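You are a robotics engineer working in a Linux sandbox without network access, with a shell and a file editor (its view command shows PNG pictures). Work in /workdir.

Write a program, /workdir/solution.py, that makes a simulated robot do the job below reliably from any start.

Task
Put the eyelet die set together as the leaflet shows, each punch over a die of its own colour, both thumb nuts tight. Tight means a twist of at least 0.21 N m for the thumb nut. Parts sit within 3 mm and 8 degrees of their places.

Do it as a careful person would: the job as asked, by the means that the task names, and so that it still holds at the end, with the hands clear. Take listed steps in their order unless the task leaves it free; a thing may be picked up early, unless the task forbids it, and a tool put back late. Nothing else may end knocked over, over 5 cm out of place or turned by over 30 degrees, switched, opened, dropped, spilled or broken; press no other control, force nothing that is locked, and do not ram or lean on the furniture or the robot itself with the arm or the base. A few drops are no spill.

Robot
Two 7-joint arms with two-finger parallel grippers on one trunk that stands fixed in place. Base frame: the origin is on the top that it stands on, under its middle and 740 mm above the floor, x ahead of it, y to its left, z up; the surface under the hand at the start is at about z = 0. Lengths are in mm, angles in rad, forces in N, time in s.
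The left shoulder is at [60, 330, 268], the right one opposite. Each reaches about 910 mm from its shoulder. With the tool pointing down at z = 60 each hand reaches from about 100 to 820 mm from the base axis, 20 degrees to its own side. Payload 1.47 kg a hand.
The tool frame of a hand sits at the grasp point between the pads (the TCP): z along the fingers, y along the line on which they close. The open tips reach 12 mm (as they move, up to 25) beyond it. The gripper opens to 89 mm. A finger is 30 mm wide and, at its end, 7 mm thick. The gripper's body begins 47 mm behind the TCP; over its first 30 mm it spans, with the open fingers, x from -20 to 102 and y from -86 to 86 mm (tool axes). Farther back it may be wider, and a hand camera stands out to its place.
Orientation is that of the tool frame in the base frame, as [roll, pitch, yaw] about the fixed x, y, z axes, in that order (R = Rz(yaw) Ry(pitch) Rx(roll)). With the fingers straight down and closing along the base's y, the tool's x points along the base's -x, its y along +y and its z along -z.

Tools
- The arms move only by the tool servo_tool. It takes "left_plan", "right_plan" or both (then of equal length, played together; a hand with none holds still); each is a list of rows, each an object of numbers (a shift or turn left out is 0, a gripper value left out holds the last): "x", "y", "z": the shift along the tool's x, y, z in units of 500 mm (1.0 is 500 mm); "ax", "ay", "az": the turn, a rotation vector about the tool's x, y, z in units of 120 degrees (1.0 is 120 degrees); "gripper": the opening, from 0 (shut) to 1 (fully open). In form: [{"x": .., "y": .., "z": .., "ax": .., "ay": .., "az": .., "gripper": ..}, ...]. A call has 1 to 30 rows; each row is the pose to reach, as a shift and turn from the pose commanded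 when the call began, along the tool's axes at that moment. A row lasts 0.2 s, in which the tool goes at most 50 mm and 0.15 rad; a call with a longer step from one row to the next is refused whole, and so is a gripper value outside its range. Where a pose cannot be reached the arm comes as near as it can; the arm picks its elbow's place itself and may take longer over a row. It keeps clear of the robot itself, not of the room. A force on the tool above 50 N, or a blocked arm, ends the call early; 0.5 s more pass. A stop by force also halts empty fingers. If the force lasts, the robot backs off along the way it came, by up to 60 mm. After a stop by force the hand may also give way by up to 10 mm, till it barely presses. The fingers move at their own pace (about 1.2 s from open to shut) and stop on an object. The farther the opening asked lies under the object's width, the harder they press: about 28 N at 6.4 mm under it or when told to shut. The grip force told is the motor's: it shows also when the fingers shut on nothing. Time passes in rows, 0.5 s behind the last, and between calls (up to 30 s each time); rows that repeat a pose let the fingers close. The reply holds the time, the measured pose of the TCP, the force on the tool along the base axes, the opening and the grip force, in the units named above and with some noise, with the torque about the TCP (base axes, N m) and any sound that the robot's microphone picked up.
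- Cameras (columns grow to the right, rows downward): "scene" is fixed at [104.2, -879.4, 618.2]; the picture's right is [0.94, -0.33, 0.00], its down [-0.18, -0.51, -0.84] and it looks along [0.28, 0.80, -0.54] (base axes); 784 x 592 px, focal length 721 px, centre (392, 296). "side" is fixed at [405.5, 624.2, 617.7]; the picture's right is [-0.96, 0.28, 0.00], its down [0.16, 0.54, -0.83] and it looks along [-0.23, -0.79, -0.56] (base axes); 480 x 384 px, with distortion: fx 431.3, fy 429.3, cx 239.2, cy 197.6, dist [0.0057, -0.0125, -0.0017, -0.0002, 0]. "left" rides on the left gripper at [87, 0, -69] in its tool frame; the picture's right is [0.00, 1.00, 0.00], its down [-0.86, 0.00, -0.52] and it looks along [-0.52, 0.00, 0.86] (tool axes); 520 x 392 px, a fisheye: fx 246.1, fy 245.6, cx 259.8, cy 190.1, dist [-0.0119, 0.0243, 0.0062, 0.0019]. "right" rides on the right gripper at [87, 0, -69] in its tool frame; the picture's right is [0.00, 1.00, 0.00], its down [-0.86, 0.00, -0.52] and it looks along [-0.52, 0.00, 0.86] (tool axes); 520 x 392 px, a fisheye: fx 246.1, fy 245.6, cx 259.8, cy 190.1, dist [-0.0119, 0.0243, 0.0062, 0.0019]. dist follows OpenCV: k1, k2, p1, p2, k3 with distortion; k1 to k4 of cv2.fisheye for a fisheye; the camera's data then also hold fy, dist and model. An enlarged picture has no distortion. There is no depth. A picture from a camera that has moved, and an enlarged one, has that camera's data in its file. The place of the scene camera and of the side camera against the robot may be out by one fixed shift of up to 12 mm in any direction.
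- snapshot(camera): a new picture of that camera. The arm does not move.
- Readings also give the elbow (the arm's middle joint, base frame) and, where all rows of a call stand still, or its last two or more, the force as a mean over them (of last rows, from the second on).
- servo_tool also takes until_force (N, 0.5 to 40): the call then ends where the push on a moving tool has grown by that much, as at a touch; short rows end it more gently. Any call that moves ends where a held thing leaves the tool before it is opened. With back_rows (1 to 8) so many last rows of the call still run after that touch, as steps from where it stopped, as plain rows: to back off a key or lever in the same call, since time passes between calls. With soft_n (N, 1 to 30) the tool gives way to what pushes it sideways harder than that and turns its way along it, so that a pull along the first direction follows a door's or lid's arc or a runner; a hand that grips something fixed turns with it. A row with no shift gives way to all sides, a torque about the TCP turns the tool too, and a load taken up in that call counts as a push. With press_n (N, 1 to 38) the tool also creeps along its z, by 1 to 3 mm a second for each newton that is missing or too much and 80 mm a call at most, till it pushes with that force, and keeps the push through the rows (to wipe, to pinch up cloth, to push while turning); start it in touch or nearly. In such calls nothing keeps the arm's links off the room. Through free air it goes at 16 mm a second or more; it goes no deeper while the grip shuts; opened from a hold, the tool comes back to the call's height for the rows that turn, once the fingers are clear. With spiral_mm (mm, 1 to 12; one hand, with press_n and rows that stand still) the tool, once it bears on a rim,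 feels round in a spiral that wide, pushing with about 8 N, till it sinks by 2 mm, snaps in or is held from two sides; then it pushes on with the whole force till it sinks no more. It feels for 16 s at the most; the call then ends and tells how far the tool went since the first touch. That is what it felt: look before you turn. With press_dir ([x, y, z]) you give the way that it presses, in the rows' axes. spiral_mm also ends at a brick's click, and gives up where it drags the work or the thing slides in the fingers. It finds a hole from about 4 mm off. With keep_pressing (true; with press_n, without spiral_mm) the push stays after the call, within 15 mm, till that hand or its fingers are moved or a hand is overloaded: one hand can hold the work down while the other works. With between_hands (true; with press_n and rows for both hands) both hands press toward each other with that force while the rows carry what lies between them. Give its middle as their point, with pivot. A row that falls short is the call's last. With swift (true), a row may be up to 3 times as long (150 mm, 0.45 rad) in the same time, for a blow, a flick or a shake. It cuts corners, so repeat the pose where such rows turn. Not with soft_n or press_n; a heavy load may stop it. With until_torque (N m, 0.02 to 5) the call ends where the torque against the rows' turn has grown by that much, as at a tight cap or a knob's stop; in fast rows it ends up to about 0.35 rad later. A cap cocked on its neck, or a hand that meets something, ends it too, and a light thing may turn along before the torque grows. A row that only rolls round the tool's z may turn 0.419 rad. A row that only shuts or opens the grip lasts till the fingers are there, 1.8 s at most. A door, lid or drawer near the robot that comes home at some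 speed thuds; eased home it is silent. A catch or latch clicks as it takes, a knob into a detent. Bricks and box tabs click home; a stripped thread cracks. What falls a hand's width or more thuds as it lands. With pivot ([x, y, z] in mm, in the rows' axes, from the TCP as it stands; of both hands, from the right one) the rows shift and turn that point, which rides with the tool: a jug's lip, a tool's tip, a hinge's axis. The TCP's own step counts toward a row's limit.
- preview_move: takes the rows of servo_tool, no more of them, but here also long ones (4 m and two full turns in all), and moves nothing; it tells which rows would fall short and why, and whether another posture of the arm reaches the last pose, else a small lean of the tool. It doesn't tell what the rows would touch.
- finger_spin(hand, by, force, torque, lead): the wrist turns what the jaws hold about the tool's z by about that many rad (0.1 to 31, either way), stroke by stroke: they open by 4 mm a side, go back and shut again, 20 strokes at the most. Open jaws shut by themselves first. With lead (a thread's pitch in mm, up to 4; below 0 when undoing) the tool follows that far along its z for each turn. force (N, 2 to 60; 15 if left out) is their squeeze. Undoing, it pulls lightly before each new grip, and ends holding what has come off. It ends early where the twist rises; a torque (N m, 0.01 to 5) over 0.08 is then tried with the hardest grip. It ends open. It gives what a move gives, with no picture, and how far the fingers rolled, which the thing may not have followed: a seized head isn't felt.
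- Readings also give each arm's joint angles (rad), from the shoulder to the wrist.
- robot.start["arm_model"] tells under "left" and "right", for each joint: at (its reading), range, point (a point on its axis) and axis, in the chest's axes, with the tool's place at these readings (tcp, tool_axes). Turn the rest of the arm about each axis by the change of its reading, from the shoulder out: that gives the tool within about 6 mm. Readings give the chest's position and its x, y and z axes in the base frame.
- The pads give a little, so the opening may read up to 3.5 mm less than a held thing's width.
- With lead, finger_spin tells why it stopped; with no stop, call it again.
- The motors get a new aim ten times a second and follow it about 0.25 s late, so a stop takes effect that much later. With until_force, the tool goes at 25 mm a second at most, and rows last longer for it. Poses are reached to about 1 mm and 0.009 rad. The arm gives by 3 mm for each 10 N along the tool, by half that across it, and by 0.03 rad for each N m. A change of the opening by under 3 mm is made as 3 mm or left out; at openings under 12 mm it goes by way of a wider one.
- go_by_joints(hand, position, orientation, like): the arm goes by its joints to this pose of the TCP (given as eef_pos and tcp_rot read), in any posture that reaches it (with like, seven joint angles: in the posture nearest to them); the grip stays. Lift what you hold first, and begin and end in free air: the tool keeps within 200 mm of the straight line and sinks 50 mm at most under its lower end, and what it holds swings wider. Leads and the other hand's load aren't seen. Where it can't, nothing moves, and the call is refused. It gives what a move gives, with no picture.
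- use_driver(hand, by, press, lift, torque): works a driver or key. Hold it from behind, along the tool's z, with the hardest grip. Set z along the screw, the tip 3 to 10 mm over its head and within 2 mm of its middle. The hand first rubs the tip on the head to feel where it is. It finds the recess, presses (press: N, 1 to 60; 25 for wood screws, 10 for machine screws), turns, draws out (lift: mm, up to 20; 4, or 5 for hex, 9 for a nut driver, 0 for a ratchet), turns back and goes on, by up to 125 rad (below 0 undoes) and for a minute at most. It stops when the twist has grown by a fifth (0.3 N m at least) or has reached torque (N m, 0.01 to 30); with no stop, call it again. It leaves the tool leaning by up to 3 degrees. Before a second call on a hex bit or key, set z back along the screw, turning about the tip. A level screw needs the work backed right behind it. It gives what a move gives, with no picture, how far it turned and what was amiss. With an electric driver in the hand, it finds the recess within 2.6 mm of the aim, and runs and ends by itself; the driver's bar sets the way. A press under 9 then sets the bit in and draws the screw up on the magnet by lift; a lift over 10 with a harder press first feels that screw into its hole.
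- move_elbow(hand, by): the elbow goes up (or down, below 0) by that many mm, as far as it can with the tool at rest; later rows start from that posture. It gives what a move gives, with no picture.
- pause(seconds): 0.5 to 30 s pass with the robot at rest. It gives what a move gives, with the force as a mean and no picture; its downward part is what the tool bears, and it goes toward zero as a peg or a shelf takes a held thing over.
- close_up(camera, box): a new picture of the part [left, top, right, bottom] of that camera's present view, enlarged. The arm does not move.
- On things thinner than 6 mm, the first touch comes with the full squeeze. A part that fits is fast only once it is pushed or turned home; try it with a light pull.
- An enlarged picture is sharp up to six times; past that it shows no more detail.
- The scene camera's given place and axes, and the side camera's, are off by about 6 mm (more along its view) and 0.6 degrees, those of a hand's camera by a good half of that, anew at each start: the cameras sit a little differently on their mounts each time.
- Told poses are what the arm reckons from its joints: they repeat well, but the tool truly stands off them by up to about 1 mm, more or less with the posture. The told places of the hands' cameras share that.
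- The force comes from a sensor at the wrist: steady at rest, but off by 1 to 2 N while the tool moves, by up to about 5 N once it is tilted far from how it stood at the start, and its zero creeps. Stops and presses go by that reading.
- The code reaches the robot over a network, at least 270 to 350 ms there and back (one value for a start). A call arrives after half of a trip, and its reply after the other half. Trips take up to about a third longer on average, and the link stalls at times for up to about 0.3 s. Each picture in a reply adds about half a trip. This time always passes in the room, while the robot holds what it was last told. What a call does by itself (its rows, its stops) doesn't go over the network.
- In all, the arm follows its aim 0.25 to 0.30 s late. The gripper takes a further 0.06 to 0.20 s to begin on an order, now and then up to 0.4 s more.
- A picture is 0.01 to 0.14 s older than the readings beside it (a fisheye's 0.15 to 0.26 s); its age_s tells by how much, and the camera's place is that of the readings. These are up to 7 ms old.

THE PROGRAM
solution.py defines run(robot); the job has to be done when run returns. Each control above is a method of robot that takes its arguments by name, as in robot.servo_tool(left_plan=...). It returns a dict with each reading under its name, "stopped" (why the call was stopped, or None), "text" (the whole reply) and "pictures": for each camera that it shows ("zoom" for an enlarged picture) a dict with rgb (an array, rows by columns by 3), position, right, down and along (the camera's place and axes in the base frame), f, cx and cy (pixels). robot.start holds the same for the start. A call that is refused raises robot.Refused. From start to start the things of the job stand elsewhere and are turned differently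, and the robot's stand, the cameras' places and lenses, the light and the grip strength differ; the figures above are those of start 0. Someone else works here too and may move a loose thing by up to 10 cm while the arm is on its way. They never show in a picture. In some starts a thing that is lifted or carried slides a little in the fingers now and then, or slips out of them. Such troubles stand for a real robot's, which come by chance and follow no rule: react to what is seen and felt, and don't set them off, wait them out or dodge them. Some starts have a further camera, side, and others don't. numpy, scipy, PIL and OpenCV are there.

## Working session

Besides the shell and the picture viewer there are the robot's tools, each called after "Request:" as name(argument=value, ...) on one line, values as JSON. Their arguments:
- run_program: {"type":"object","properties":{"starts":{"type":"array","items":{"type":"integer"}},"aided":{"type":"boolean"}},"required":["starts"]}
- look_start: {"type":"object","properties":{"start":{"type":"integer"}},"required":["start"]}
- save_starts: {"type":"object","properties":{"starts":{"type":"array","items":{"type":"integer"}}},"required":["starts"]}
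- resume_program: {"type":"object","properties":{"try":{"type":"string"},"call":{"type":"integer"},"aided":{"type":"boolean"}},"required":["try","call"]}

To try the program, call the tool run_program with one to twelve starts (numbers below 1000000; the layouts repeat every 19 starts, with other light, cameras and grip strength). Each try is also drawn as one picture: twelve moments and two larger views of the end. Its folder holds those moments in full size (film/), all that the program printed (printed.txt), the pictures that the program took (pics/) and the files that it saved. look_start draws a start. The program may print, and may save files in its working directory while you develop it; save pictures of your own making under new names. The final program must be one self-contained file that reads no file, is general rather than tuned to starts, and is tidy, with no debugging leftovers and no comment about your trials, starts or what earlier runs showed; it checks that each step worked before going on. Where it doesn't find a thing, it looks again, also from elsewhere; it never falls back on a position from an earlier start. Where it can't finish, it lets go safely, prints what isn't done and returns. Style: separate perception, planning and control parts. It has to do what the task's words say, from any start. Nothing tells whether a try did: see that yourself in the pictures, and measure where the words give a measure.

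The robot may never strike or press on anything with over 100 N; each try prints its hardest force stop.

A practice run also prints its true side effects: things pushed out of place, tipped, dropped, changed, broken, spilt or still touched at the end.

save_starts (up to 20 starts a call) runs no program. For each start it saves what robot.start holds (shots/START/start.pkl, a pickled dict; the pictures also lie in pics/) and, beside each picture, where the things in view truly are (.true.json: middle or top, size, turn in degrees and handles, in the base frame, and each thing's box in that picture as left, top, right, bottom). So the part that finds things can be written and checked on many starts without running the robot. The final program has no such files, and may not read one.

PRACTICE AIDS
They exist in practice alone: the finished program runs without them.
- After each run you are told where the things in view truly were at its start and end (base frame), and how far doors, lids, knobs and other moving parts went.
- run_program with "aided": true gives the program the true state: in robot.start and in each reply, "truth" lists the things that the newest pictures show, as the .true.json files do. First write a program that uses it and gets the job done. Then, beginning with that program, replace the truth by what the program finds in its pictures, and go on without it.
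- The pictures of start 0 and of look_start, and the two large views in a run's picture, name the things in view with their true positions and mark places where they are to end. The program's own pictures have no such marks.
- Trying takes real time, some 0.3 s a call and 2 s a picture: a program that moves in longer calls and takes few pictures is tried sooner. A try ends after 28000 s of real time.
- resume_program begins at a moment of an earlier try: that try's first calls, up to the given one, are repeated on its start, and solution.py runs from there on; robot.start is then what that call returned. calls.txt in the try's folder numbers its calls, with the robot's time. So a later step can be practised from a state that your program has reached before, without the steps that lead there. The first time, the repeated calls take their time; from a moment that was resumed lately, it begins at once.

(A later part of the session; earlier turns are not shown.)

```bash
cd /workdir && cat src/00_head.py src/25_robot_model.py src/41_routes.py src/50_arm.py
```

```text
"""Put the eyelet die set together as its leaflet shows.

The hand cameras survey the bench, and every thing is found by laying a model of its edges over
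several pictures.  Each part is then looked at closely, taken with a grasp that is clear of its
neighbours both where it lies and where it goes, set in under a light force guard and checked.
A part that cannot go straight in is first laid down in a better way, and one that is lost is
looked for again.

Sections: geometry, models, perception, planning, control, the job.
Lengths are in mm, angles in rad and forces in N; poses are 4 x 4 matrices in the base frame.
"""

import contextlib
import functools
import itertools
from dataclasses import dataclass, field, replace

import cv2
import numpy as np
from scipy import ndimage
from scipy.spatial.transform import Rotation

CAMERA = shift(87, 0, -69) @ turn(Y, -0.543) @ turn(Z, np.pi / 2)
FULL_GAP = 88.0
PAD_HALF_WIDTH, PAD_LENGTH = 16.0, 41.0


def tip_reach(gap):
    """How far the finger tips stand beyond the grasp point; the fingers swing on 55 mm links."""
    return np.sqrt(55.0 ** 2 - (gap / 2 - 9) ** 2) - 30


def finger_solids(gap):
    tip, face = tip_reach(gap), gap / 2
    solids = []
    for side in (-1, 1):
        pad, back = np.sort(side * (face + np.array([[0, 6.5], [6.5, 17]])))
        solids.append(box((-PAD_HALF_WIDTH, PAD_HALF_WIDTH), pad, (tip - PAD_LENGTH, tip)))
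        solids.append(box((-9, 9), back, (tip - 55, tip - 8)))
    return solids


def hand_spheres(gap):
    """Rows of x, y, z and radius that cover the gripper and its camera in the tool frame."""
    tip, face = tip_reach(gap), gap / 2
    joint = np.array([0, face + 10.5, tip - 47.5])
    knuckle = [0, np.interp(gap, [0, 27, 45, 88], [47, 61, 68, 81]),
               np.interp(gap, [0, 27, 45, 88], [-45, -51, -56, -75])]
    inner_link = np.linspace(joint, [0, 15, -60], 3)[:, None] + np.outer([-9, 0, 9], X)
    mirrored = [
        (grid([-16, -8, 0, 8, 16], [face, face + 6.5], [tip]), 0.0),
        (grid(np.linspace(-13, 13, 5), [face + 3.25], tip - np.r_[3.25, 10, 18, 27, 37]), 3.25),
        (grid([-4, 4], [face + 9.5], tip - np.arange(12, 45, 8)), 4.5),
        (inner_link.reshape(-1, 3), 7.0),
        (np.linspace(joint, knuckle, 4)[1:], 8.5),
        (np.linspace(knuckle, [0, 45, -92], 3)[1:], 10.0),
        (grid([-11, 3, 17], [8, 25, 42], [-59]), 12.5),
        (grid([1], [0.1, 24], [-84, -108]), 32.0),
        (grid([0], [16], [-132, -156]), 38.0),
        (grid([-48], [9], [-91, -103, -115]), 12.0),
        (np.array([[81, 7, -80], [95, 7, -75], [105, 7, -90], [91, 7, -97]]), 9.0),
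    ]
    central = [
        (np.linspace([38, 0, -128], [80, 0, -96], 4), 15.0),
        (grid([0], [0], [-180, -210, -240]), 45.0),
        (np.array([[0, -42, -175]]), 17.0),
    ]
    parts = mirrored + [(points * [1, -1, 1], radius) for points, radius in mirrored] + central
    spheres = np.vstack([np.c_[points, np.full(len(points), radius)] for points, radius in parts])
    spheres[:, 3] += 0.03 * np.clip(-20 - spheres[:, 2], 0, 200)
    return spheres


TABLE = box((-60, 900), (-1200, 1200), (-100, 0), floor=True)
WALL = box((830, 900), (-1200, 1200), (0, 1000))
MAST = [cylinder(48, (0, 100)), box((-115, 80), (-26, 26), (95, 124)),
        bar((15, 0, 120), (-60, 0, 700), 26)]
TRUNK = MAST + [cylinder(radius, z, 60, y) for y in (-330, 330)
                for radius, z in ((66, (0, 14)), (52, (0, 330)))]
SHOULDERS = [cylinder(radius, z, 60, y) for y in (-330, 330)
             for radius, z in ((66, (90, 190)), (85, (190, 620)))]
BACKDROP = box((0, 200), (-900, 900), (0, 312)).moved(shift(x=490) @ turn(Y, np.pi / 6))
HEADROOM = box((-60, 900), (-1200, 1200), (-100, 110), floor=True)
TRAVEL_HEIGHT = 132.0
class Body:
    """Spheres that move as one, bundled so that far bundles can be skipped."""

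    def __init__(self, spheres):
        self.spheres = spheres
        labels = np.unique(np.round(spheres[:, :3] / 50), axis=0, return_inverse=True)[1].ravel()
        groups = [spheres[labels == label] for label in range(labels.max() + 1)]
        self.bundles = np.stack([np.resize(group[first:first + 12], (12, 4))
                                 for group in groups for first in range(0, len(group), 12)])
        self.centres = self.bundles[..., :3].mean(1)
        spread = norm(self.bundles[..., :3] - self.centres[:, None])
        self.extents = (spread + self.bundles[..., 3]).max(1)

    def clearance(self, frames, solids, enough):
        """The free distance to the solids in each of the frames, counted up to what is enough."""
        centres = apply(frames, self.centres)
        least = np.full(len(frames), float(enough))
        for solid in solids:
            near = solid.distance(centres) - self.extents < least[:, None]
            frame, bundle = np.nonzero(near & (least[:, None] > 0))
            if len(frame):
                spheres = self.bundles[bundle]
                gaps = solid.distance(apply(frames[frame], spheres[..., :3])) - spheres[..., 3]
                np.minimum.at(least, frame, gaps.min(1))
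        return least

    def lifted(self, frame, height=TRAVEL_HEIGHT):
        """The frame raised until the lowest point is at the height."""
        lowest = np.min(apply(frame, self.spheres[:, :3])[:, 2] - self.spheres[:, 3])
        return shift(z=max(0.0, height - lowest)) @ frame


@functools.lru_cache(maxsize=None)
def hand_body(gap):
    return Body(hand_spheres(gap))


def between(start, end, step, step_angle):
    """Poses on the straight way from start to end, without the start."""
    change = inverse(start) @ end
    twist = np.r_[change[:3, 3], rotation_vector(change)]
    count = int(max(norm(twist[:3]) / step, norm(twist[3:]) / step_angle)) + 1
    return [start @ from_twist(twist * (index + 1) / count) for index in range(count)]


def forearm_clearance(arm, joints, solids):
    """The joints' limits keep the forearm off the arm's own base, so that is left out."""
    solids = [solid for solid in solids + arm.kinematics.other_arm
              if norm(solid.frame[:2, 3] - arm.kinematics.shoulder[:2]) > 10]
    _, points, _ = arm.kinematics.chain(joints)
    spheres = np.concatenate([np.linspace(points[:, 3], points[:, 4], 6, axis=1)[:, 1:],
                              points[:, 6:] + 0.5 * (points[:, 4:5] - points[:, 6:])], 1)
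    return np.min([solid.distance(spheres).min(1) for solid in solids], 0) - 50


def effort(joints, other):
    """About how many seconds it takes to go from one posture to another."""
    return norm((joints - other) * [2.0, 1.5, 0.0, 1.5, 1.0, 1.0, 1.0])


def postures(arm, tools, solids):
    """Joint angles for the tool poses, and a cost for each, counted like seconds.

    The cost is infinite out of reach.  It is high where the arm is folded up, stretched out,
    rolled to its end or hemmed in, and near poses that have led to trouble.
    """
    if not len(tools):
        return np.zeros((0, 7)), np.zeros(0)
    joints, reached = arm.kinematics.solve(tools)
    folded = np.maximum(-0.9 - joints[:, 1], 0) + ramp(joints[:, 3], 2.9, 3.15) ** 2
    stretched = np.maximum(1.0 - joints[:, 3], 0)
    costs = 10 * (folded + stretched) + 5 * np.maximum(np.abs(joints[:, 6]) - 2.2, 0)
    for troubled in arm.troubles:
        costs += 12 * ~differ(troubled, tools, 25, 0.35)
    room = hand_body(40).clearance(tools, arm.kinematics.other_arm, 60)
    reached &= (room > 0) & (forearm_clearance(arm, joints, solids) > 8)
    return joints, np.where(reached, costs + 12 * ramp(room, 60, 0), np.inf)


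@dataclass
class Route:
    postures: np.ndarray
    tools: np.ndarray
    clearance: float


def detours(start, goal, body):
    """Lists of stops between two poses: none, higher up, and by the middle of the bench."""
    yield []
    for height in (170, 240):
        yield [body.lifted(start, height), body.lifted(goal, height)]
    for x, facing in itertools.product((330, 260, 400), (goal, start)):
        hub = frame_along(-Z, facing[:3, 0], (x, 0.25 * (start[1, 3] + goal[1, 3]), 270))
        yield [hub]
        yield [body.lifted(start, 200), hub, body.lifted(goal, 200)]
        yield [shift(x=80) @ start, hub, shift(x=80) @ goal]


def plan_route(arm, goal, body, solids, margin=12.0):
    """A clear way through joint space to the goal, high above the loose parts, or None."""
    def clearances(tools):
        return np.array([body.clearance(tools, group, 60).min() for group in groups])

    groups = solids, arm.kinematics.other_arm, [HEADROOM]
    least = np.minimum(margin, clearances(np.stack([arm.pose, goal])) - 2)
    for stops in detours(arm.pose, goal, body):
        joints, reached = arm.kinematics.solve(np.stack(stops + [goal]))
        corners = np.vstack([arm.joints, joints[reached]])
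        if not reached[-1]:
            return None
        steps = np.vstack([np.linspace(a, b, int(np.abs(b - a).max() / 0.03) + 2)[1:]
                           for a, b in zip(corners, corners[1:])])
        tools = arm.kinematics.chain(steps)[0]
        free = clearances(tools)
        if (free > least).all() and forearm_clearance(arm, steps, solids).min() > -5:
            tools[-1] = goal
            return Route(corners[1:], tools, free.min())
    return None


def camera_poses(target, distance, tilts):
    """Tool poses that show the target above the fingers, and the directions they look from."""
    sights = np.vstack([direction(tilt, circle_angles(8 if tilt else 1)) for tilt in tilts])
    sights = np.repeat(sights, 16, axis=0)
    rolls = direction(np.pi / 2, np.resize(circle_angles(16), len(sights)))
    eyes = frame_along(-sights, rolls, target + distance * sights)
    return eyes @ inverse(shift(*CAMERA[:3, 3]) @ turn(Y, -0.245)), sights


def out_of_sight(target, tools, solids):
    """For each tool pose: whether something stands between its camera and the target."""
    screens = [solid for solid in solids if not solid.floor and solid.distance(target) > 12]
    return hidden(screens, target, (tools @ CAMERA)[:, :3, 3], 8.0)


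def plan_looks(arm, target, distance, count, solids, body, varied=False):
    """Tool poses for pictures of the target from well separated directions, in a handy order.

    Varied pictures also differ in the turn of the hand.
    """
    tools, sights = camera_poses(target, distance, (0.0, 0.24, 0.48, 0.7))
    usable = body.clearance(tools, solids + [HEADROOM], 25) > 18
    usable &= ~out_of_sight(target, tools, solids)
    tools, sights = tools[usable], sights[usable]
    joints, costs = postures(arm, tools, solids)
    slant = np.arccos(sights[:, 2])
    costs += 6 * slant if count == 1 else 8 * np.maximum(slant - 0.5, 0)
    chosen, posture = [], arm.joints
    while len(chosen) < count and np.isfinite(costs).any():
        best = np.argmin(costs + effort(joints, posture))
        chosen.append(tools[best])
        posture = joints[best]
        costs[sights @ sights[best] > np.cos(0.44)] = np.inf
        if varied:
            costs[np.abs(joints[:, 6] - posture[6]) < 0.9] = np.inf
    return chosen
# ======================================================================================
# Control
# ======================================================================================

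class Setback(Exception):
    """A step did not go as planned; the job takes a new look and tries again."""


class OutOfReach(Setback):
    """The arm has not got to where it was to go, but it has met nothing."""


def thinned(start, tools, step, step_angle):
    """The indices of as few of the finely spaced poses as keep each step within the limits."""
    kept, last = [], start
    for index, following in enumerate(tools[1:]):
        if differ(last, following, step, step_angle):
            kept.append(index)
            last = tools[index]
    return kept + [len(tools) - 1]


class Arm:
    """One arm with its gripper and its camera."""

    STEP, STEP_ANGLE, ROWS = 45.0, 0.14, 30
    SHIFT_UNIT, TURN_UNIT, GAP_UNIT = 500.0, 2 * np.pi / 3, 88.7
    TOUCH = 6.0

    def __init__(self, robot, side):
        self.robot, self.side = robot, side
        self.kinematics, self.camera = Kinematics(robot.start, side), Camera()
        outward = np.sign(self.kinematics.shoulder[1])
        self.park = frame_along(-Z, [1, outward, 0], (270, 750 * outward, 310))
        self.grip, self.troubles = None, []
        self.read(robot.start)

    @property
    def body(self):
        return self.grip.body if self.grip else hand_body(min(round(self.gap), FULL_GAP))

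    @property
    def holds(self):
        return self.grip is not None and abs(self.gap - self.grip.width) < 3.5

    def read(self, reply):
        def value(name):
            return np.array(reply[f"{self.side}_{name}"], float)

        rotation = Rotation.from_euler("xyz", value("tcp_rot")).as_matrix()
        self.pose, self.joints = pose(rotation, value("eef_pos")), value("joint angles")
        self.force, self.moment = value("ft_force"), value("moment")
        self.gap = float(value("finger_gap"))
        return reply["stopped"]

    def send(self, rows, gap=None, **options):
        """One call of the servo.  Returns whether a guard among the options ended it."""
        if gap is not None:
            rows[0]["gripper"] = min(gap / self.GAP_UNIT, 1.0)
        stopped = self.read(self.robot.servo_tool(**{f"{self.side}_plan": rows}, **options))
        if stopped and not (options and "asked" in stopped):
            raise Setback(stopped)
        return bool(stopped)

    def play(self, tools, **options):
        """One row for each pose.  Returns whether a guard ended the motion."""
        for first in range(0, len(tools), self.ROWS):
            changes = inverse(self.pose) @ np.stack(tools[first:first + self.ROWS])
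            twists = np.hstack([changes[:, :3, 3] / self.SHIFT_UNIT,
                                rotation_vector(changes) / self.TURN_UNIT])
            rows = [dict(zip(("x", "y", "z", "ax", "ay", "az"), row)) for row in twists.tolist()]
            if self.send(rows, **options):
                return True
            self.arrive(tools[first + len(rows) - 1])
        return False

    def arrive(self, goal):
        """Wait for an arm that lags behind."""
        for _ in range(3):
            if differ(self.pose, goal, 2, 0.015):
                self.send([{"x": 0.0}])
        if differ(self.pose, goal, 6, 0.05):
            self.troubles.append(goal)
            raise OutOfReach("the arm fell short")

    def move(self, *targets, step=STEP, **options):
        """Go in straight lines through the targets."""
        return self.play([tool for start, end in zip((self.pose,) + targets, targets)
                          for tool in between(start, end, step, self.STEP_ANGLE)], **options)

    def feel(self, target, step=5.0):
        """Go slowly toward the target; returns whether the hand met something on the way."""
        return self.move(target, step=step, until_force=self.TOUCH)

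    def screw(self, angle, step, **options):
        """Follow a thread along the fingers' axis; returns whether a guard ended the turn."""
        angles = np.linspace(0, angle, int(abs(angle) / step) + 2)[1:].tolist()
        return self.send([{"az": a / self.TURN_UNIT, "z": a * THREAD_LEAD / self.SHIFT_UNIT}
                          for a in angles], **options)

    def set_gap(self, gap):
        self.send([{"x": 0.0}], gap=gap)

    def follow(self, route):
        """Go along a planned route; an empty hand with much room makes large turns by joints."""
        turning = np.abs(route.postures[-1] - self.joints)[[2, 6]] > (0.4, 1.2)
        if turning.any() and not self.grip and route.clearance > 50 and len(route.postures) == 1:
            if self.swing(route.tools[-1], route.postures[-1]):
                self.move(route.tools[-1])
                return
        tools = route.tools
        while len(tools):
            stops = thinned(self.pose, tools, self.STEP - 5, self.STEP_ANGLE - 0.01)[:self.ROWS - 4]
            self.move(*tools[stops])
            tools = tools[stops[-1] + 1:]

    def swing(self, tool, posture):
        """Go to the pose by the joints; returns whether the robot would."""
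        angles = Rotation.from_matrix(tool[:3, :3]).as_euler("xyz")
        try:
            stopped = self.read(self.robot.go_by_joints(
                hand=self.side, position=tool[:3, 3].tolist(), orientation=angles.tolist(),
                like=posture.tolist()))
        except self.robot.Refused:
            return False
        if stopped:
            raise Setback(stopped)
        return True

    def view(self, target, half_width):
        """An enlarged picture of the space around the target."""
        lens = self.robot.start["pictures"][self.side]
        sight = apply(inverse(self.pose @ CAMERA), target)
        angle = np.arctan2(norm(sight[:2]), sight[2])
        middle = np.array([lens["cx"], lens["cy"]]) + lens["f"] * angle * unit(sight[:2])
        half = lens["f"] * min(np.arctan2(half_width, norm(sight)), 0.65)
        middle = np.clip(middle, half, np.array(lens["rgb"].shape[1::-1]) - half)
        reply = self.robot.close_up(camera=self.side, box=[*(middle - half), *(middle + half)])
        return View(reply["pictures"]["zoom"], self.pose, self.camera, norm(sight))
```

```bash
cd /workdir && cat src/20_shapes.py src/33_find.py src/34_bench.py
```

```text
# ======================================================================================
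# Models
# ======================================================================================

def rim(radius, z, x=0.0, y=0.0):
    """A level circle as rows of a point and the short piece of edge that it stands for."""
    count = int(np.clip(4 * radius, 12, 48))
    spokes = radius * direction(np.pi / 2, circle_angles(count))
    return np.hstack([spokes + [x, y, z], np.cross(Z, spokes) * 2 * np.pi / count])


def line(start, end, spacing):
    start, end = np.asarray(start, float), np.asarray(end, float)
    count = max(2, int(norm(end - start) / spacing))
    piece = (end - start) / count
    return np.hstack([start + np.outer(np.arange(count) + 0.5, piece), np.tile(piece, (count, 1))])


def top_edges(solid, spacing=4.0):
    corners = apply(solid.frame, solid.half * [[-1, -1, 1], [1, -1, 1], [1, 1, 1], [-1, 1, 1]])
    return np.vstack([line(a, b, spacing) for a, b in zip(corners, np.roll(corners, 1, 0))])


def lower_edges(solid, eye, spacing=4.0):
    """The lower edges of those sides of a box that are turned to the eye."""
    corners = apply(solid.frame, solid.half * [[-1, -1, -1], [1, -1, -1], [1, 1, -1], [-1, 1, -1]])
    return [line(a, b, spacing) for a, b in zip(corners, np.roll(corners, 1, 0))
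            if unit(np.cross(Z, b - a)) @ (eye - a) > 0.15 * abs(eye[2] - a[2])]


def hidden(solids, eye, points, margin):
    result = np.zeros(len(points), bool)
    for solid in solids:
        result |= solid.hides(eye, points, margin)
    return result


@dataclass(eq=False)
class Shape:
    """A kind of thing: the solids that fill it, its edges, and points that show its colour.

    Mantles are upright cones (x, y, radius, z, radius, z) and slabs are boxes; which of their
    edges show depends on the view.  Holes are (x, y, radius, z of the floor).  Round parts have a profile of (radius, z) corners.
    A part is gripped across its grip width, somewhere within the heights of its grip span.
    """

    name: str
    colour: str
    solids: list
    edges: np.ndarray
    core: np.ndarray
    mantles: list = field(default_factory=list)
    slabs: list = field(default_factory=list)
    holes: list = field(default_factory=list)
    profile: np.ndarray = None
    grip_width: float = 0.0
    grip_span: tuple = (0.0, 0.0)

    def hull(self):
        return np.vstack([solid.corners() for solid in self.solids])

    def skin(self):
        """Points all over a part."""
        if not self.is_round:
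            spans = zip(self.hull.min(0), self.hull.max(0), (17, 3, 2))
            return grid(*(np.linspace(*span) for span in spans))
        rings = np.vstack([np.linspace(a, b, int(abs(b[1] - a[1]) / 7) + 2)
                           for a, b in zip(self.profile, self.profile[1:])])
        return np.vstack([radius * direction(np.pi / 2, circle_angles(2 * int(radius / 2 + 2)))
                          + z * Z for radius, z in np.unique(rings, axis=0)])

    def height(self):
        return self.hull[:, 2].max()

    @property
    def middle(self):
        return Z * self.height / 2

    def reach(self):
        return norm(self.hull - self.middle).max()

    @property
    def is_round(self):
        return self.profile is not None

    @property
    def has_equal_ends(self):
        return self.is_round and len(self.profile) == 2

    def outline(self, eye):
        """The edges that an eye at this place in the shape's frame can see."""
        edges = [self.edges] + [edge for slab in self.slabs for edge in lower_edges(slab, eye)]
        for x, y, low_radius, low, high_radius, high in self.mantles:
            away = eye[:2] - [x, y]
            radius = low_radius + (high_radius - low_radius) * (eye[2] - low) / (high - low)
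            if abs(radius) < norm(away):
                spread = np.arccos(radius / norm(away)) * np.array([-1, 1])
                for side in direction(np.pi / 2, np.arctan2(away[1], away[0]) + spread):
                    edges.append(line([x, y, low] + low_radius * side,
                                      [x, y, high] + high_radius * side,
                                      1.5 if self.is_round else 5.0))
        edges = np.vstack(edges)
        return edges[~hidden(self.solids, eye, edges[:, :3], -0.45)]


@dataclass(eq=False)
class Thing:
    """A shape at a pose, with the share of its edges and of its colour that pictures showed.

    The evidence sums up, in mm of edge, what spoke for it less what spoke against it.
    """

    shape: Shape
    pose: np.ndarray
    match: float = 0.0
    tint: float = 0.0
    evidence: float = 0.0

    @property
    def centre(self):
        return apply(self.pose, self.shape.middle)

    @property
    def solids(self):
        return [solid.moved(self.pose) for solid in self.shape.solids]


def solids_of(things):
    return [solid for thing in things for solid in thing.solids]


def turned(name, colour, profile, rims, grip_span, bore=0.0):
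    """A round part from the (radius, z) corners of its outside and its visible (radius, z) rims."""
    profile = np.array(profile, float)
    sides = [(a, b) for a, b in zip(profile, profile[1:]) if b[1] > a[1]]
    solids = [cylinder((a[0] + b[0]) / 2, (a[1], b[1])) for a, b in sides]
    edges = np.vstack([rim(*circle) for circle in rims])
    core = np.vstack([rim((min(a[0], b[0]) + (bore or 0.2 * a[0])) / 2, z)[::3, :3] for a, b in sides
                      if b[1] - a[1] > 8 for z in np.arange(a[1] + 3, b[1] - 1, 5)])
    mantles = [(0, 0, *a, *b) for a, b in sides if b[1] - a[1] > 3]
    return Shape(name, colour, solids, edges, core, mantles, profile=profile,
                 grip_width=2 * profile[:, 0].max(), grip_span=grip_span)


def sleeve(name, colour, radius, bore, height):
    return turned(name, colour, [(radius, 0), (radius, height)],
                  grid([radius, bore], [0, height]), (0, height), bore)


def plate(name, colour, length, width, height, holes):
    """A flat part with (x, y, radius) holes."""
    body = box((-length / 2, length / 2), (-width / 2, width / 2), (0, height))
    core = grid(np.linspace(-0.45, 0.45, 14) * length, np.array([-0.3, 0.0, 0.3]) * width, [height])
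    for x, y, radius in holes:
        core = core[norm(core[:, :2] - [x, y]) > radius + 2]
    edges = np.vstack([top_edges(body)] + [rim(radius, height, x, y) for x, y, radius in holes])
    return Shape(name, colour, [body], edges, core, slabs=[body], grip_width=width,
                 grip_span=(0, height))


def board(name, length, width, rails, holes=()):
    """A wooden board with rails given by their spans, and (x, y, radius, z) holes in the rails."""
    solids = [box((-length / 2, length / 2), (-width / 2, width / 2), (0, 9), floor=True)]
    solids += [box(*spans, floor=True) for spans in rails]
    edges = [top_edges(solid) for solid in solids] + [rim(r, z, x, y) for x, y, r, z in holes]
    core = grid(np.linspace(-0.46, 0.46, 7) * length, np.linspace(-0.46, 0.46, 7) * width, [9])
    return Shape(name, "wood", solids, np.vstack(edges), core,
                 holes=[(*hole[:3], 9) for hole in holes])


HOLES, POSTS, ROW = (-39, -13, 13, 39), (-75, 75), -2.5
PINS, PIN_ROW = (-34, 34), 32.5


def die_shoe():
    shoe = plate("die shoe", "slate", 200, 95, 20, [(x, ROW, 6.3) for x in HOLES])
    for x in POSTS:
        shoe.solids += [cylinder(8, (20, 103), x, ROW), cylinder(4, (103, 120.5), x, ROW)]
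        shoe.mantles += [(x, ROW, 8, 30, 8, 101), (x, ROW, 4, 106, 4, 119)]
        shoe.edges = np.vstack([shoe.edges, rim(3.2, 120.5, x, ROW)])
    for x in PINS:
        shoe.solids.append(cylinder(3, (20, 31), x, PIN_ROW))
        shoe.edges = np.vstack([shoe.edges, rim(2.6, 31, x, PIN_ROW)])
    return shoe


def heel_board():
    """The board with the heels, where the things of the job next door begin."""
    rails = [((x - 16, x + 16), (-80, 80), (9, 20)) for x in (-46, 46)]
    shape = board("heel board", 178, 178, rails)
    for x, y in grid([-46, 46], [-46, 46]):
        shape.solids.append(box((x - 28, x + 28), (y - 32, y + 32), (18, 28)))
        shape.edges = np.vstack([shape.edges, rim(2.8, 26, x, y - 14), rim(2.8, 26, x, y + 14)])
        shape.core = shape.core[np.abs(shape.core[:, :2] - [x, y]).max(1) > 29]
    return shape


def leaflet(width=425.0, length=312.0):
    """A leaflet on its stand, leaning back along x from its lower edge."""
    face = turn(Y, -np.pi / 3)
    sheet = box((0, length), (-width / 2, width / 2), (-3, 1.5)).moved(face)
    stand = box((8, 200), (-width / 2, width / 2), (0, 3))
    core = grid([6], np.linspace(-0.48, 0.48, 16) * width, [1])
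    return Shape("leaflet", "paper", [sheet, stand], top_edges(sheet, 8.0), apply(face, core))


DIE_BODY, DIE_RIMS = [(5.9, 0), (5.9, 10), (10, 10), (10, 22)], [(5.4, 0), (10, 10), (9.7, 22)]
PUNCH_HEAD, PUNCH_RIMS = [(4.95, 32), (9, 32), (9, 44)], [(9, 32), (8.7, 44)]
EYELET_DIE = turned("eyelet die", "silver", DIE_BODY + [(3.5, 22), (2, 26)],
                    DIE_RIMS + [(3.5, 22), (1.9, 26)], (10, 22))
HOOK_DIE = turned("hook die", "gold", DIE_BODY + [(7.5, 22), (7.5, 24)],
                  DIE_RIMS + [(7.5, 24), (5, 24)], (10, 22))
EYELET_PUNCH = turned("eyelet punch", "silver", [(1, 0), (4.95, 7)] + PUNCH_HEAD,
                      PUNCH_RIMS, (32, 44))
HOOK_PUNCH = turned("hook punch", "gold", [(3.5, 0), (4.95, 1.8)] + PUNCH_HEAD,
                    PUNCH_RIMS + [(4, 0.5)], (32, 44))
SPRING = sleeve("spring", "red", 13.5, 8.6, 44)
COLLAR = sleeve("collar", "white", 13, 8.4, 10)
NUT = sleeve("thumb nut", "black", 14.75, 4.3, 15)
FENCE = plate("edge fence", "green", 110, 14, 16, [(x, 0, 3.5) for x in PINS])
STRIKER = plate("striker plate", "black", 190, 42, 8, [(x, 0, 8.7) for x in POSTS])
HOLDER = plate("punch holder", "blue", 190, 42, 14,
               [(x, 0, 8.3) for x in POSTS] + [(x, 0, 5.2) for x in HOLES[:3]])
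SHOE, HEEL_BOARD, LEAFLET = die_shoe(), heel_board(), leaflet()
RACK = board("plate rack", 208, 188, [((x - 6, x + 6), (-88, 88), (9, 21)) for x in (-45, 45)])
TOOL_BOARD = board("tool board", 208, 188,
                   [((-96, -66), (-88, 88), (9, 19)), ((-43, -13), (-88, 88), (9, 33))],
                   [(x, y, radius, z) for x, radius, z in ((-81, 6.3, 19), (-28, 5.3, 33))
                    for y in (-66, -22, 22, 66)])
PUNCHES, PLATES = (EYELET_PUNCH, HOOK_PUNCH), (HOLDER, STRIKER, FENCE)
ROUND_PARTS = (EYELET_DIE, HOOK_DIE, *PUNCHES, SPRING, COLLAR, NUT)


@dataclass(frozen=True)
class Seat:
    """Where a part belongs, in the shoe's frame.

    Its foot meets the hole or the post at the entry height.  It may be let go from any of the
    drops above its place, the first being the best.
    """

    shape: Shape
    place: tuple
    entry: float
    drops: tuple

    @property
    def pose(self):
        return shift(*self.place)

    @property
    def depth(self):
        return self.entry - self.place[2]


def row_of_seats(shapes, xs, y, z, entry, drops):
    return tuple(Seat(shape, (x, y, z), entry, drops) for shape, x in zip(shapes, xs))


STEPS = (
    row_of_seats([EYELET_DIE] * 2 + [HOOK_DIE] * 2, HOLES, ROW, 10, 20, (0.3, 2, 4, 5.5)),
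    row_of_seats([FENCE], [0], PIN_ROW, 20, 31, (0.3, 3)),
    row_of_seats([SPRING] * 2, POSTS, ROW, 20, 120.5, (0.5, 8, 16, 26, 40)),
    row_of_seats([HOLDER], [0], ROW, 64, 120.5, (0.3, 3)),
    row_of_seats([EYELET_PUNCH] * 2 + [HOOK_PUNCH] * 2, HOLES, ROW, 46, 78, (0.5, 4, 8, 13, 18, 22)),
    row_of_seats([STRIKER], [0], ROW, 90, 120.5, (0.3, 3)),
    row_of_seats([COLLAR] * 2, POSTS, ROW, 98, 120.5, (0.3, 3, 6)),
    row_of_seats([NUT] * 2, POSTS, ROW, 114.5, 120.5, (-2,)),
)
SEATS = tuple(itertools.chain(*STEPS))
NUT_SEATS, COLLAR_TOP, THREAD_LEAD = STEPS[-1], 108.0, 1.25 / (2 * np.pi)


@functools.lru_cache(maxsize=None)
def assembled(seats):
    """The shoe with parts in these seats, as one shape; nuts may be anywhere on their studs."""
    shape = replace(SHOE, solids=list(SHOE.solids), mantles=list(SHOE.mantles),
                    slabs=list(SHOE.slabs))
    for seat in seats:
        part, (x, y, z) = seat.shape, seat.place
        if part is NUT:
            shape.solids.append(cylinder(NUT.grip_width / 2, (COLLAR_TOP, z + NUT.height), x, y))
            continue
        shape.solids += Thing(part, seat.pose).solids
        shape.edges = np.vstack([shape.edges, part.edges + [x, y, z, 0, 0, 0]])
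        shape.mantles += [tuple(np.add(mantle, [x, y, 0, z, 0, z])) for mantle in part.mantles]
        shape.slabs += [slab.moved(seat.pose) for slab in part.slabs]
    shape.core = shape.core[~hidden(shape.solids[1:], 5000 * Z, shape.core, 2.0)]
    return shape
FLAT = np.array([8, 8, 0, 0, 0, 0.08])
NEARLY_FLAT = np.array([8, 8, 1, 0.003, 0.003, 0.08])
ROLLING = np.array([3, 3, 0, 0, 0, 0.2])
LOOSE = np.array([3, 3, 3, 0.25, 0.25, 0.25])
LOOSE_PLATE = np.array([5, 5, 3, 0.03, 0.03, 0.06])
COARSE_TO_FINE = (4, 3, 2, 1.5, 1, 0.7, 0.5, 0.4)


def mean_seen(values):
    """The mean over the first axis of the values that are not nan, and how many there are."""
    count = np.isfinite(values).sum(0)
    return np.nansum(values, 0) / np.maximum(count, 1), count


def showing(views, point, margin):
    """The views that show the point, or miss it by less than the margin."""
    return [view for view in views if view.shows(view.pixels(point), -margin * view.scale)] or views


def best_fit(fits):
    return max(fits, key=lambda thing: thing.evidence, default=None)


def likeliest(fits):
    """The first fit, which is the expected one, unless another is clearly better."""
    best = best_fit(fits)
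    return best if best.evidence > fits[0].evidence + 0.15 * abs(fits[0].evidence) + 5 else fits[0]


def slide_and_flip(thing, views, freedom, occluders, slides):
    """A long, nearly symmetric thing fitted anew, also further along itself and end for end."""
    guesses = [Thing(thing.shape, thing.pose @ shift(x=slide) @ turn(Z, angle))
               for slide in slides for angle in (0, np.pi)]
    fits = [refine(guess, views, freedom, occluders, (3, 2, 1)) for guess in guesses]
    fits.sort(key=lambda fit: -fit.evidence)
    return best_fit(refine(fit, views, freedom, occluders, (2, 1.5, 1, 0.7, 0.5))
                    for fit in fits[:3])


def best_level_fit(shape, all_clues, origins, headings, freedom, occluders):
    """The best fit of a large shape that lies level at one of the origins and headings."""
    def alike(turns, other):
        return np.abs(turns[:, :3, 0] @ other[:3, 0]) > 0.9

    turns = turn(Z, headings)
    origins = np.broadcast_to(origins, (len(turns),) + origins.shape)
    scores = np.vstack([weigh_poses(shape, turns[part], origins[part], all_clues)
                        for part in np.array_split(np.arange(len(turns)), 6)])
    views = [clues.view for clues in all_clues]
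    return best_fit(refine(Thing(shape, guess), showing(views, guess[:3, 3], 0.8 * shape.reach),
< truncated lines 344-369 >
...(other for other in others if other.shape.colour == shape.colour):
        cover[solid.distance(spots) < 0.4 * width] = 0
    levels, slides, freedom = [0], [0], FLAT
    if shape in PLATES:
        levels, slides, freedom = (0, 10, 21), range(-27, 28, 9), LOOSE_PLATE
    order = np.argsort(-cover)[:2500 // len(levels)]
    spots = spots[order[cover[order] > max(0.35 * cover.max(), 0.1)]]
    if not len(spots):
        return None
    origins = np.vstack([spots * [1, 1, 0] + level * Z for level in levels])
    best = best_level_fit(shape, all_clues, origins, circle_angles(72), freedom, solids_of(others))
    views = showing([clues.view for clues in all_clues], best.centre, shape.reach)
    best = slide_and_flip(best, views, freedom, solids_of(others), slides)
    return best if best.match > 0.25 and best.evidence > 50 else None


def promising_spots(all_clues, area):
    """Places where the pictures agree on edges that run all ways, as round parts have them."""
    xs, ys = (np.arange(*span, 3.0) for span in area)
    votes = np.zeros((len(xs), len(ys)))
    for height in (8, 22, 38):
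        spots = grid(xs, ys, [height]).reshape(len(xs), -1, 3)
        mean, count = mean_seen([clues.look_up(clues.roundness, spots) for clues in all_clues])
        votes = np.maximum(votes, mean * count / (count + 0.3))
    peaks = np.argwhere((votes == ndimage.maximum_filter(votes, 7)) & (votes > 0.25))
    return [np.array([xs[i], ys[j], 20]) for i, j in peaks[np.argsort(-votes[tuple(peaks.T)])]]


def guesses_near(spot, all_clues, relief):
    """Round parts, each with its score, that would explain the pictures near the spot."""
    def alike(turns, other):
        return turns[:, :3, 2] @ other[:3, 2] > 0.75

    all_clues = [clues for clues in all_clues
                 if np.isfinite(clues.look_up(clues.open, spot[None])[0])]
    around = spot + grid(*[np.arange(-14, 15, 3.5)] * 2, [0])
    offsets = grid(*[np.arange(-30, 31, 2.5)] * 2, [0])
    for shape in ROUND_PARTS:
        tints = [clues.look_up(clues.colour(shape.colour), around) for clues in all_clues]
        if np.any(np.greater(tints, 0.45)):
            turns = all_turns(shape)
            origins = relief.drop(shape, turns, spot + offsets[norm(offsets) < shape.reach + 2])
            scores = weigh_poses(shape, turns, origins, all_clues)
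            for score, guess in best_poses(scores, turns, origins, 4, alike, 15):
                yield Thing(shape, guess, evidence=score)


def worth_fitting(guesses):
    """The guesses that are neither repeats nor far worse than their rivals for the same spot."""
    kept = []
    for guess in sorted(guesses, key=lambda guess: -guess.evidence):
        rivals = [other for other in kept if norm(other.centre - guess.centre) < 14]
        repeated = any(other.shape is guess.shape and np.abs(other.pose - guess.pose).max() < 0.1
                       for other in rivals)
        least = max([-25] + [other.evidence * 0.7 - 30 for other in rivals])
        if not repeated and guess.evidence > least:
            kept.append(guess)
    return kept


def sinks_into(part, solids):
    return any(solid.distance(apply(part.pose, part.shape.core)).min() < 0 for solid in solids)


def at_rest(part, relief, views, occluders):
    """The part moved to where it would rest, unless the pictures speak against that."""
    rested = part
    for _ in range(2):
        rested = Thing(part.shape, relief.settle(rested))
        rested = refine(rested, views, ROLLING, occluders, (1.5, 1, 0.7))
    on_level_ground = np.ptp(relief.under(apply(part.pose, 1.2 * part.shape.skin))) < 1
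    agrees = rested.pose[:3, 2] @ part.pose[:3, 2] > (0.93 if on_level_ground else 0.997)
    near = norm(rested.centre - part.centre) < 6
    if agrees and near:
        return replace(part, pose=rested.pose)
    sunk = max(0.0, -apply(part.pose, part.shape.skin)[:, 2].min())
    return replace(part, pose=shift(z=sunk) @ part.pose)


def find_round_parts(views, area, standing, taken, hints, tolerance):
    """All that looks like a round part in the area, among the things known to stand there.

    No part is found within the solids that are taken.  Hints are parts that were seen before.
    """
    walls = TRUNK + solids_of(thing for thing in standing if thing.shape is LEAFLET)
    heels = solids_of(thing for thing in standing if thing.shape is HEEL_BOARD)
    screens = walls + [solid for solid in heels if not solid.floor]
    all_clues = [Clues(view, 1, standing, screens) for view in views]
    relief, occluders = Relief(standing), TRUNK + solids_of(standing)
    guesses = [guess for spot in promising_spots(all_clues, area)
               if min(solid.distance(spot * [1, 1, 0.2]) for solid in walls) > 3
               for guess in guesses_near(spot, all_clues, relief)]

    def surroundings(guess):
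        return showing(views, guess.centre, 10), near_solids(occluders, guess.centre, 70)

    def fitted(guess):
        seen, near = surroundings(guess)
        return refine(guess, seen, LOOSE, near, np.geomspace(1.8, tolerance, 5))

    parts = []
    for part in sorted(map(fitted, worth_fitting(guesses) + hints), key=lambda fit: -fit.evidence):
        if part.evidence > 15 and not sinks_into(part, screens + taken + solids_of(parts)):
            if part.shape is SPRING:  # its coils are easily taken for its ends
                part = best_fit(fitted(Thing(SPRING, part.pose @ shift(z=z))) for z in (-6, 0, 6))
            parts.append(at_rest(part, relief, *surroundings(part)))
    return parts
def credit(part):
    """The evidence for a part, less if it matches as poorly as chance likenesses do."""
    return part.evidence * ramp(part.match, *((0.3, 0.6) if part.shape.is_round else (0.2, 0.4)))


def is_convincing(part):
    return credit(part) > 25


def coarse_clues(views):
    return [Clues(view, 3, screens=TRUNK) for view in views]


class Bench:
    """What is known of the things on the bench, and of how far the die set has got."""

    AREA = ((20, 640), (-660, 480))

    def __init__(self):
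        self.leaflets, self.boards, self.parts = [], [], []
        self.shoe, self.filled = None, ()

    @property
    def die_set(self):
        return Thing(assembled(self.filled), self.shoe)

    @property
    def standing(self):
        """All that is larger than a round part."""
        plates = [part for part in self.parts if not part.shape.is_round]
        return self.leaflets + self.boards + [self.die_set] * (self.shoe is not None) + plates

    @property
    def border(self):
        """The y at which the things of the job next door begin."""
        heels = [board.centre[1] + 95 for board in self.boards if board.shape is HEEL_BOARD]
        return min(heels, default=self.AREA[1][1])

    def ranked(self, shape):
        return sorted((part for part in self.parts if part.shape is shape), key=credit)[::-1]

    def loose(self, shape):
        """The parts of a kind that are really there; beyond those missing, only the plainest."""
        missing = (sum(seat.shape is shape for seat in SEATS)
                   - sum(seat.shape is shape for seat in self.filled))
        return [part for rank, part in enumerate(self.ranked(shape))
                if rank < missing and is_convincing(part) or credit(part) > 100]

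    def obstacles(self, without=None):
        """All that the arm has to keep clear of."""
        things = self.standing + [part for shape in ROUND_PARTS for part in self.loose(shape)]
        solids = solids_of(thing for thing in things
                           if thing is not without and thing.shape is not LEAFLET)
        solids += [solid.grown([3, 10, 3]) for solid in solids_of(self.leaflets)] or [BACKDROP]
        next_door = box((150, 900), (self.border, 1200), (0, 100))
        return [TABLE, WALL, *TRUNK, *SHOULDERS, next_door] + solids

    def candidates(self, seat):
        """The likeliest parts for the seat; any that have ended up on the shoe come first."""
        parts = self.loose(seat.shape)
        on_shoe = [part for part in parts
                   if self.die_set.solids[0].distance(part.centre * [1, 1, 0]) < 1]
        return on_shoe or parts or self.ranked(seat.shape)[:1]

    def take(self, part):
        """Strike a part that is now in the hand off the list, and mere likenesses of it too."""
        others = [other for other in self.loose(part.shape) if other is not part]
        self.parts = [other for other in self.parts if other.shape is not part.shape] + others

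    def forget(self, part):
        self.parts = [other for other in self.parts if other is not part]

    def find_die_set(self, views, area):
        """Look for the die set in the area; returns whether it is there."""
        found = find_large(assembled(self.filled), coarse_clues(views), area, [])
        if found:
            self.shoe = found.pose
        return found is not None

    def take_stock(self, views):
        """Find everything anew in a survey of the whole bench."""
        all_clues = coarse_clues(views)
        self.leaflets, self.boards, self.parts = find_leaflets(all_clues), [], []
        for shape in (TOOL_BOARD, HEEL_BOARD, *self.missing_plates(), RACK):
            self.add_large(shape, all_clues, self.AREA)
        self.update_round_parts(views, self.AREA, 1.0)

    def missing_plates(self):
        known = [item.shape for item in self.parts + list(self.filled)]
        return [shape for shape in PLATES if shape not in known]

    def add_large(self, shape, all_clues, area):
        found = find_large(shape, all_clues, area, self.standing)
        if found:
            (self.parts if shape in PLATES else self.boards).append(found)

    def update(self, views, point, half_width, tolerance):
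        """Find anew what lies around the point."""
        area = square_around(point, half_width)
        for thing in self.standing:
            if thing.shape is not LEAFLET and near_solids(thing.solids, point, half_width):
                self.follow(thing, views)
        for shape in self.missing_plates():
            self.add_large(shape, coarse_clues(views), area)
        self.update_round_parts(views, area, tolerance)

    def follow(self, thing, views):
        """Correct the pose of a large thing, even if it has been moved."""
        others = [other for other in self.standing if other.shape is not thing.shape]
        freedom = LOOSE_PLATE if thing.shape in PLATES else FLAT
        fit = refine(thing, views, freedom / 2, solids_of(others), COARSE_TO_FINE[1:-1])
        if fit.match < 0.3 and fit.evidence < -60:
            area = square_around(thing.centre, 130)
            fit = find_large(thing.shape, coarse_clues(views), area, others)
        if fit is None:
            self.forget(thing)
        elif fit.match > 0.3 and thing.shape is assembled(self.filled):
            self.shoe = fit.pose
        elif fit.match > 0.3:
            thing.pose, thing.match, thing.evidence = fit.pose, fit.match, fit.evidence

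    def update_round_parts(self, views, area, tolerance):
        area = area[0], (area[1][0], min(area[1][1], max(self.border, area[1][0] + 10)))
        before = [part for part in self.parts
                  if part.shape.is_round and lies_within(part.centre, area)]
        seated = [Thing(seat.shape, self.shoe @ seat.pose) for seat in self.filled
                  if seat.shape.is_round]
        found = find_round_parts(views, area, self.standing, solids_of(seated), before, tolerance)
        self.parts = [part for part in self.parts if part not in before]
        others = solids_of(part for part in self.parts if part.shape.is_round)
        self.parts += [part for part in found
                       if lies_within(part.centre, area) and not sinks_into(part, others)]

    def inspect(self, part, views):
        """The part as close views of it show it, or None if it is not there."""
        expected = part.centre
        self.update(views, expected, 50, 0.5)
        rivals = [other for other in self.parts
                  if other.shape is part.shape and norm(other.centre - expected) < 30]
        self.parts = [other for other in self.parts if other not in rivals or is_convincing(other)]
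        found = min(filter(is_convincing, rivals), default=None,
                    key=lambda other: norm(other.centre - expected))
        if found and not found.shape.is_round:
            others = solids_of(other for other in self.standing if other is not found)
            found.pose = slide_and_flip(found, views, LOOSE_PLATE, others, (-9, 0, 9)).pose
        return found


def calibrate(camera, die_set, views):
    """Find how the camera sits on its mount from varied views of the die set; returns its fit."""
    camera.mount[:] = np.eye(4)
    reaches = np.repeat(COARSE_TO_FINE, [1, 2, 2, 1, 1, 1, 1, 2])
    return refine(die_set, views, 1.25 * FLAT, TRUNK, reaches, mount=camera.mount)


def fit_die_set(die_set, views, occluders):
    """The die set as it appears from where the hand is, with the arm's own small errors."""
    guesses = [die_set.pose @ shift(x, y) for x, y in ((0, 0), (5, 5), (5, -5), (-5, 5), (-5, -5))]
    return likeliest([refine(Thing(die_set.shape, guess), views, NEARLY_FLAT, TRUNK + occluders,
                             COARSE_TO_FINE) for guess in guesses])


def fingers_at(tool, gap):
    return [solid.moved(tool) for solid in finger_solids(gap)]


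def fit_in_hand(part, view, occluders, just_gripped):
    """The part between the pads, which keep it from moving in any way but along them.

    When just gripped it is still at its known height; later on it can only have slid up or down.
    """
    tool = view.tool
    in_plane = unit(Z - tool[:3, 1] * tool[2, 1])
    pivot = frame_along(in_plane, np.cross(tool[:3, 1], in_plane), part.centre)
    across, upward = (2.5, 0.5) if just_gripped else (0.6, 1.5)
    freedom = [across, 0.4, upward, 0.015, 0.12, 0.015]
    xs, angles = ((0, -4, 4), (0, -0.2, 0.2)) if part.shape.is_round else (range(-18, 19, 6), [0])
    slides = [(x, 0) for x in xs] if just_gripped else [(0, z) for z in (0, -4, -8, 4)]
    fits = []
    for (x, z), angle in itertools.product(slides, angles):
        guess = pivot @ shift(x, 0, z) @ turn(Y, angle) @ inverse(pivot) @ part.pose
        fit = refine(Thing(part.shape, guess), [view], freedom, occluders,
                     (2, 1.5, 1, 0.7, 0.5, 0.35, 0.3), pivot)
        fits.append(replace(fit, evidence=fit.evidence - 4 * bool(x or z or angle)))
    return best_fit(fits)


def fit_at_seat(die_set, seat, views):
    """The part in its seat, or on its way down to it."""
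    place = die_set.pose @ seat.pose
    heights = np.arange(0, min(seat.depth, 60) + 1, 3.0)
    freedom = [0.6, 0.6, 2, 0.04, 0.04, 0.01]
    return likeliest([refine(Thing(seat.shape, place @ shift(z=height)), views, freedom,
                             die_set.solids, (1.5, 1, 0.7, 0.5)) for height in heights])
```

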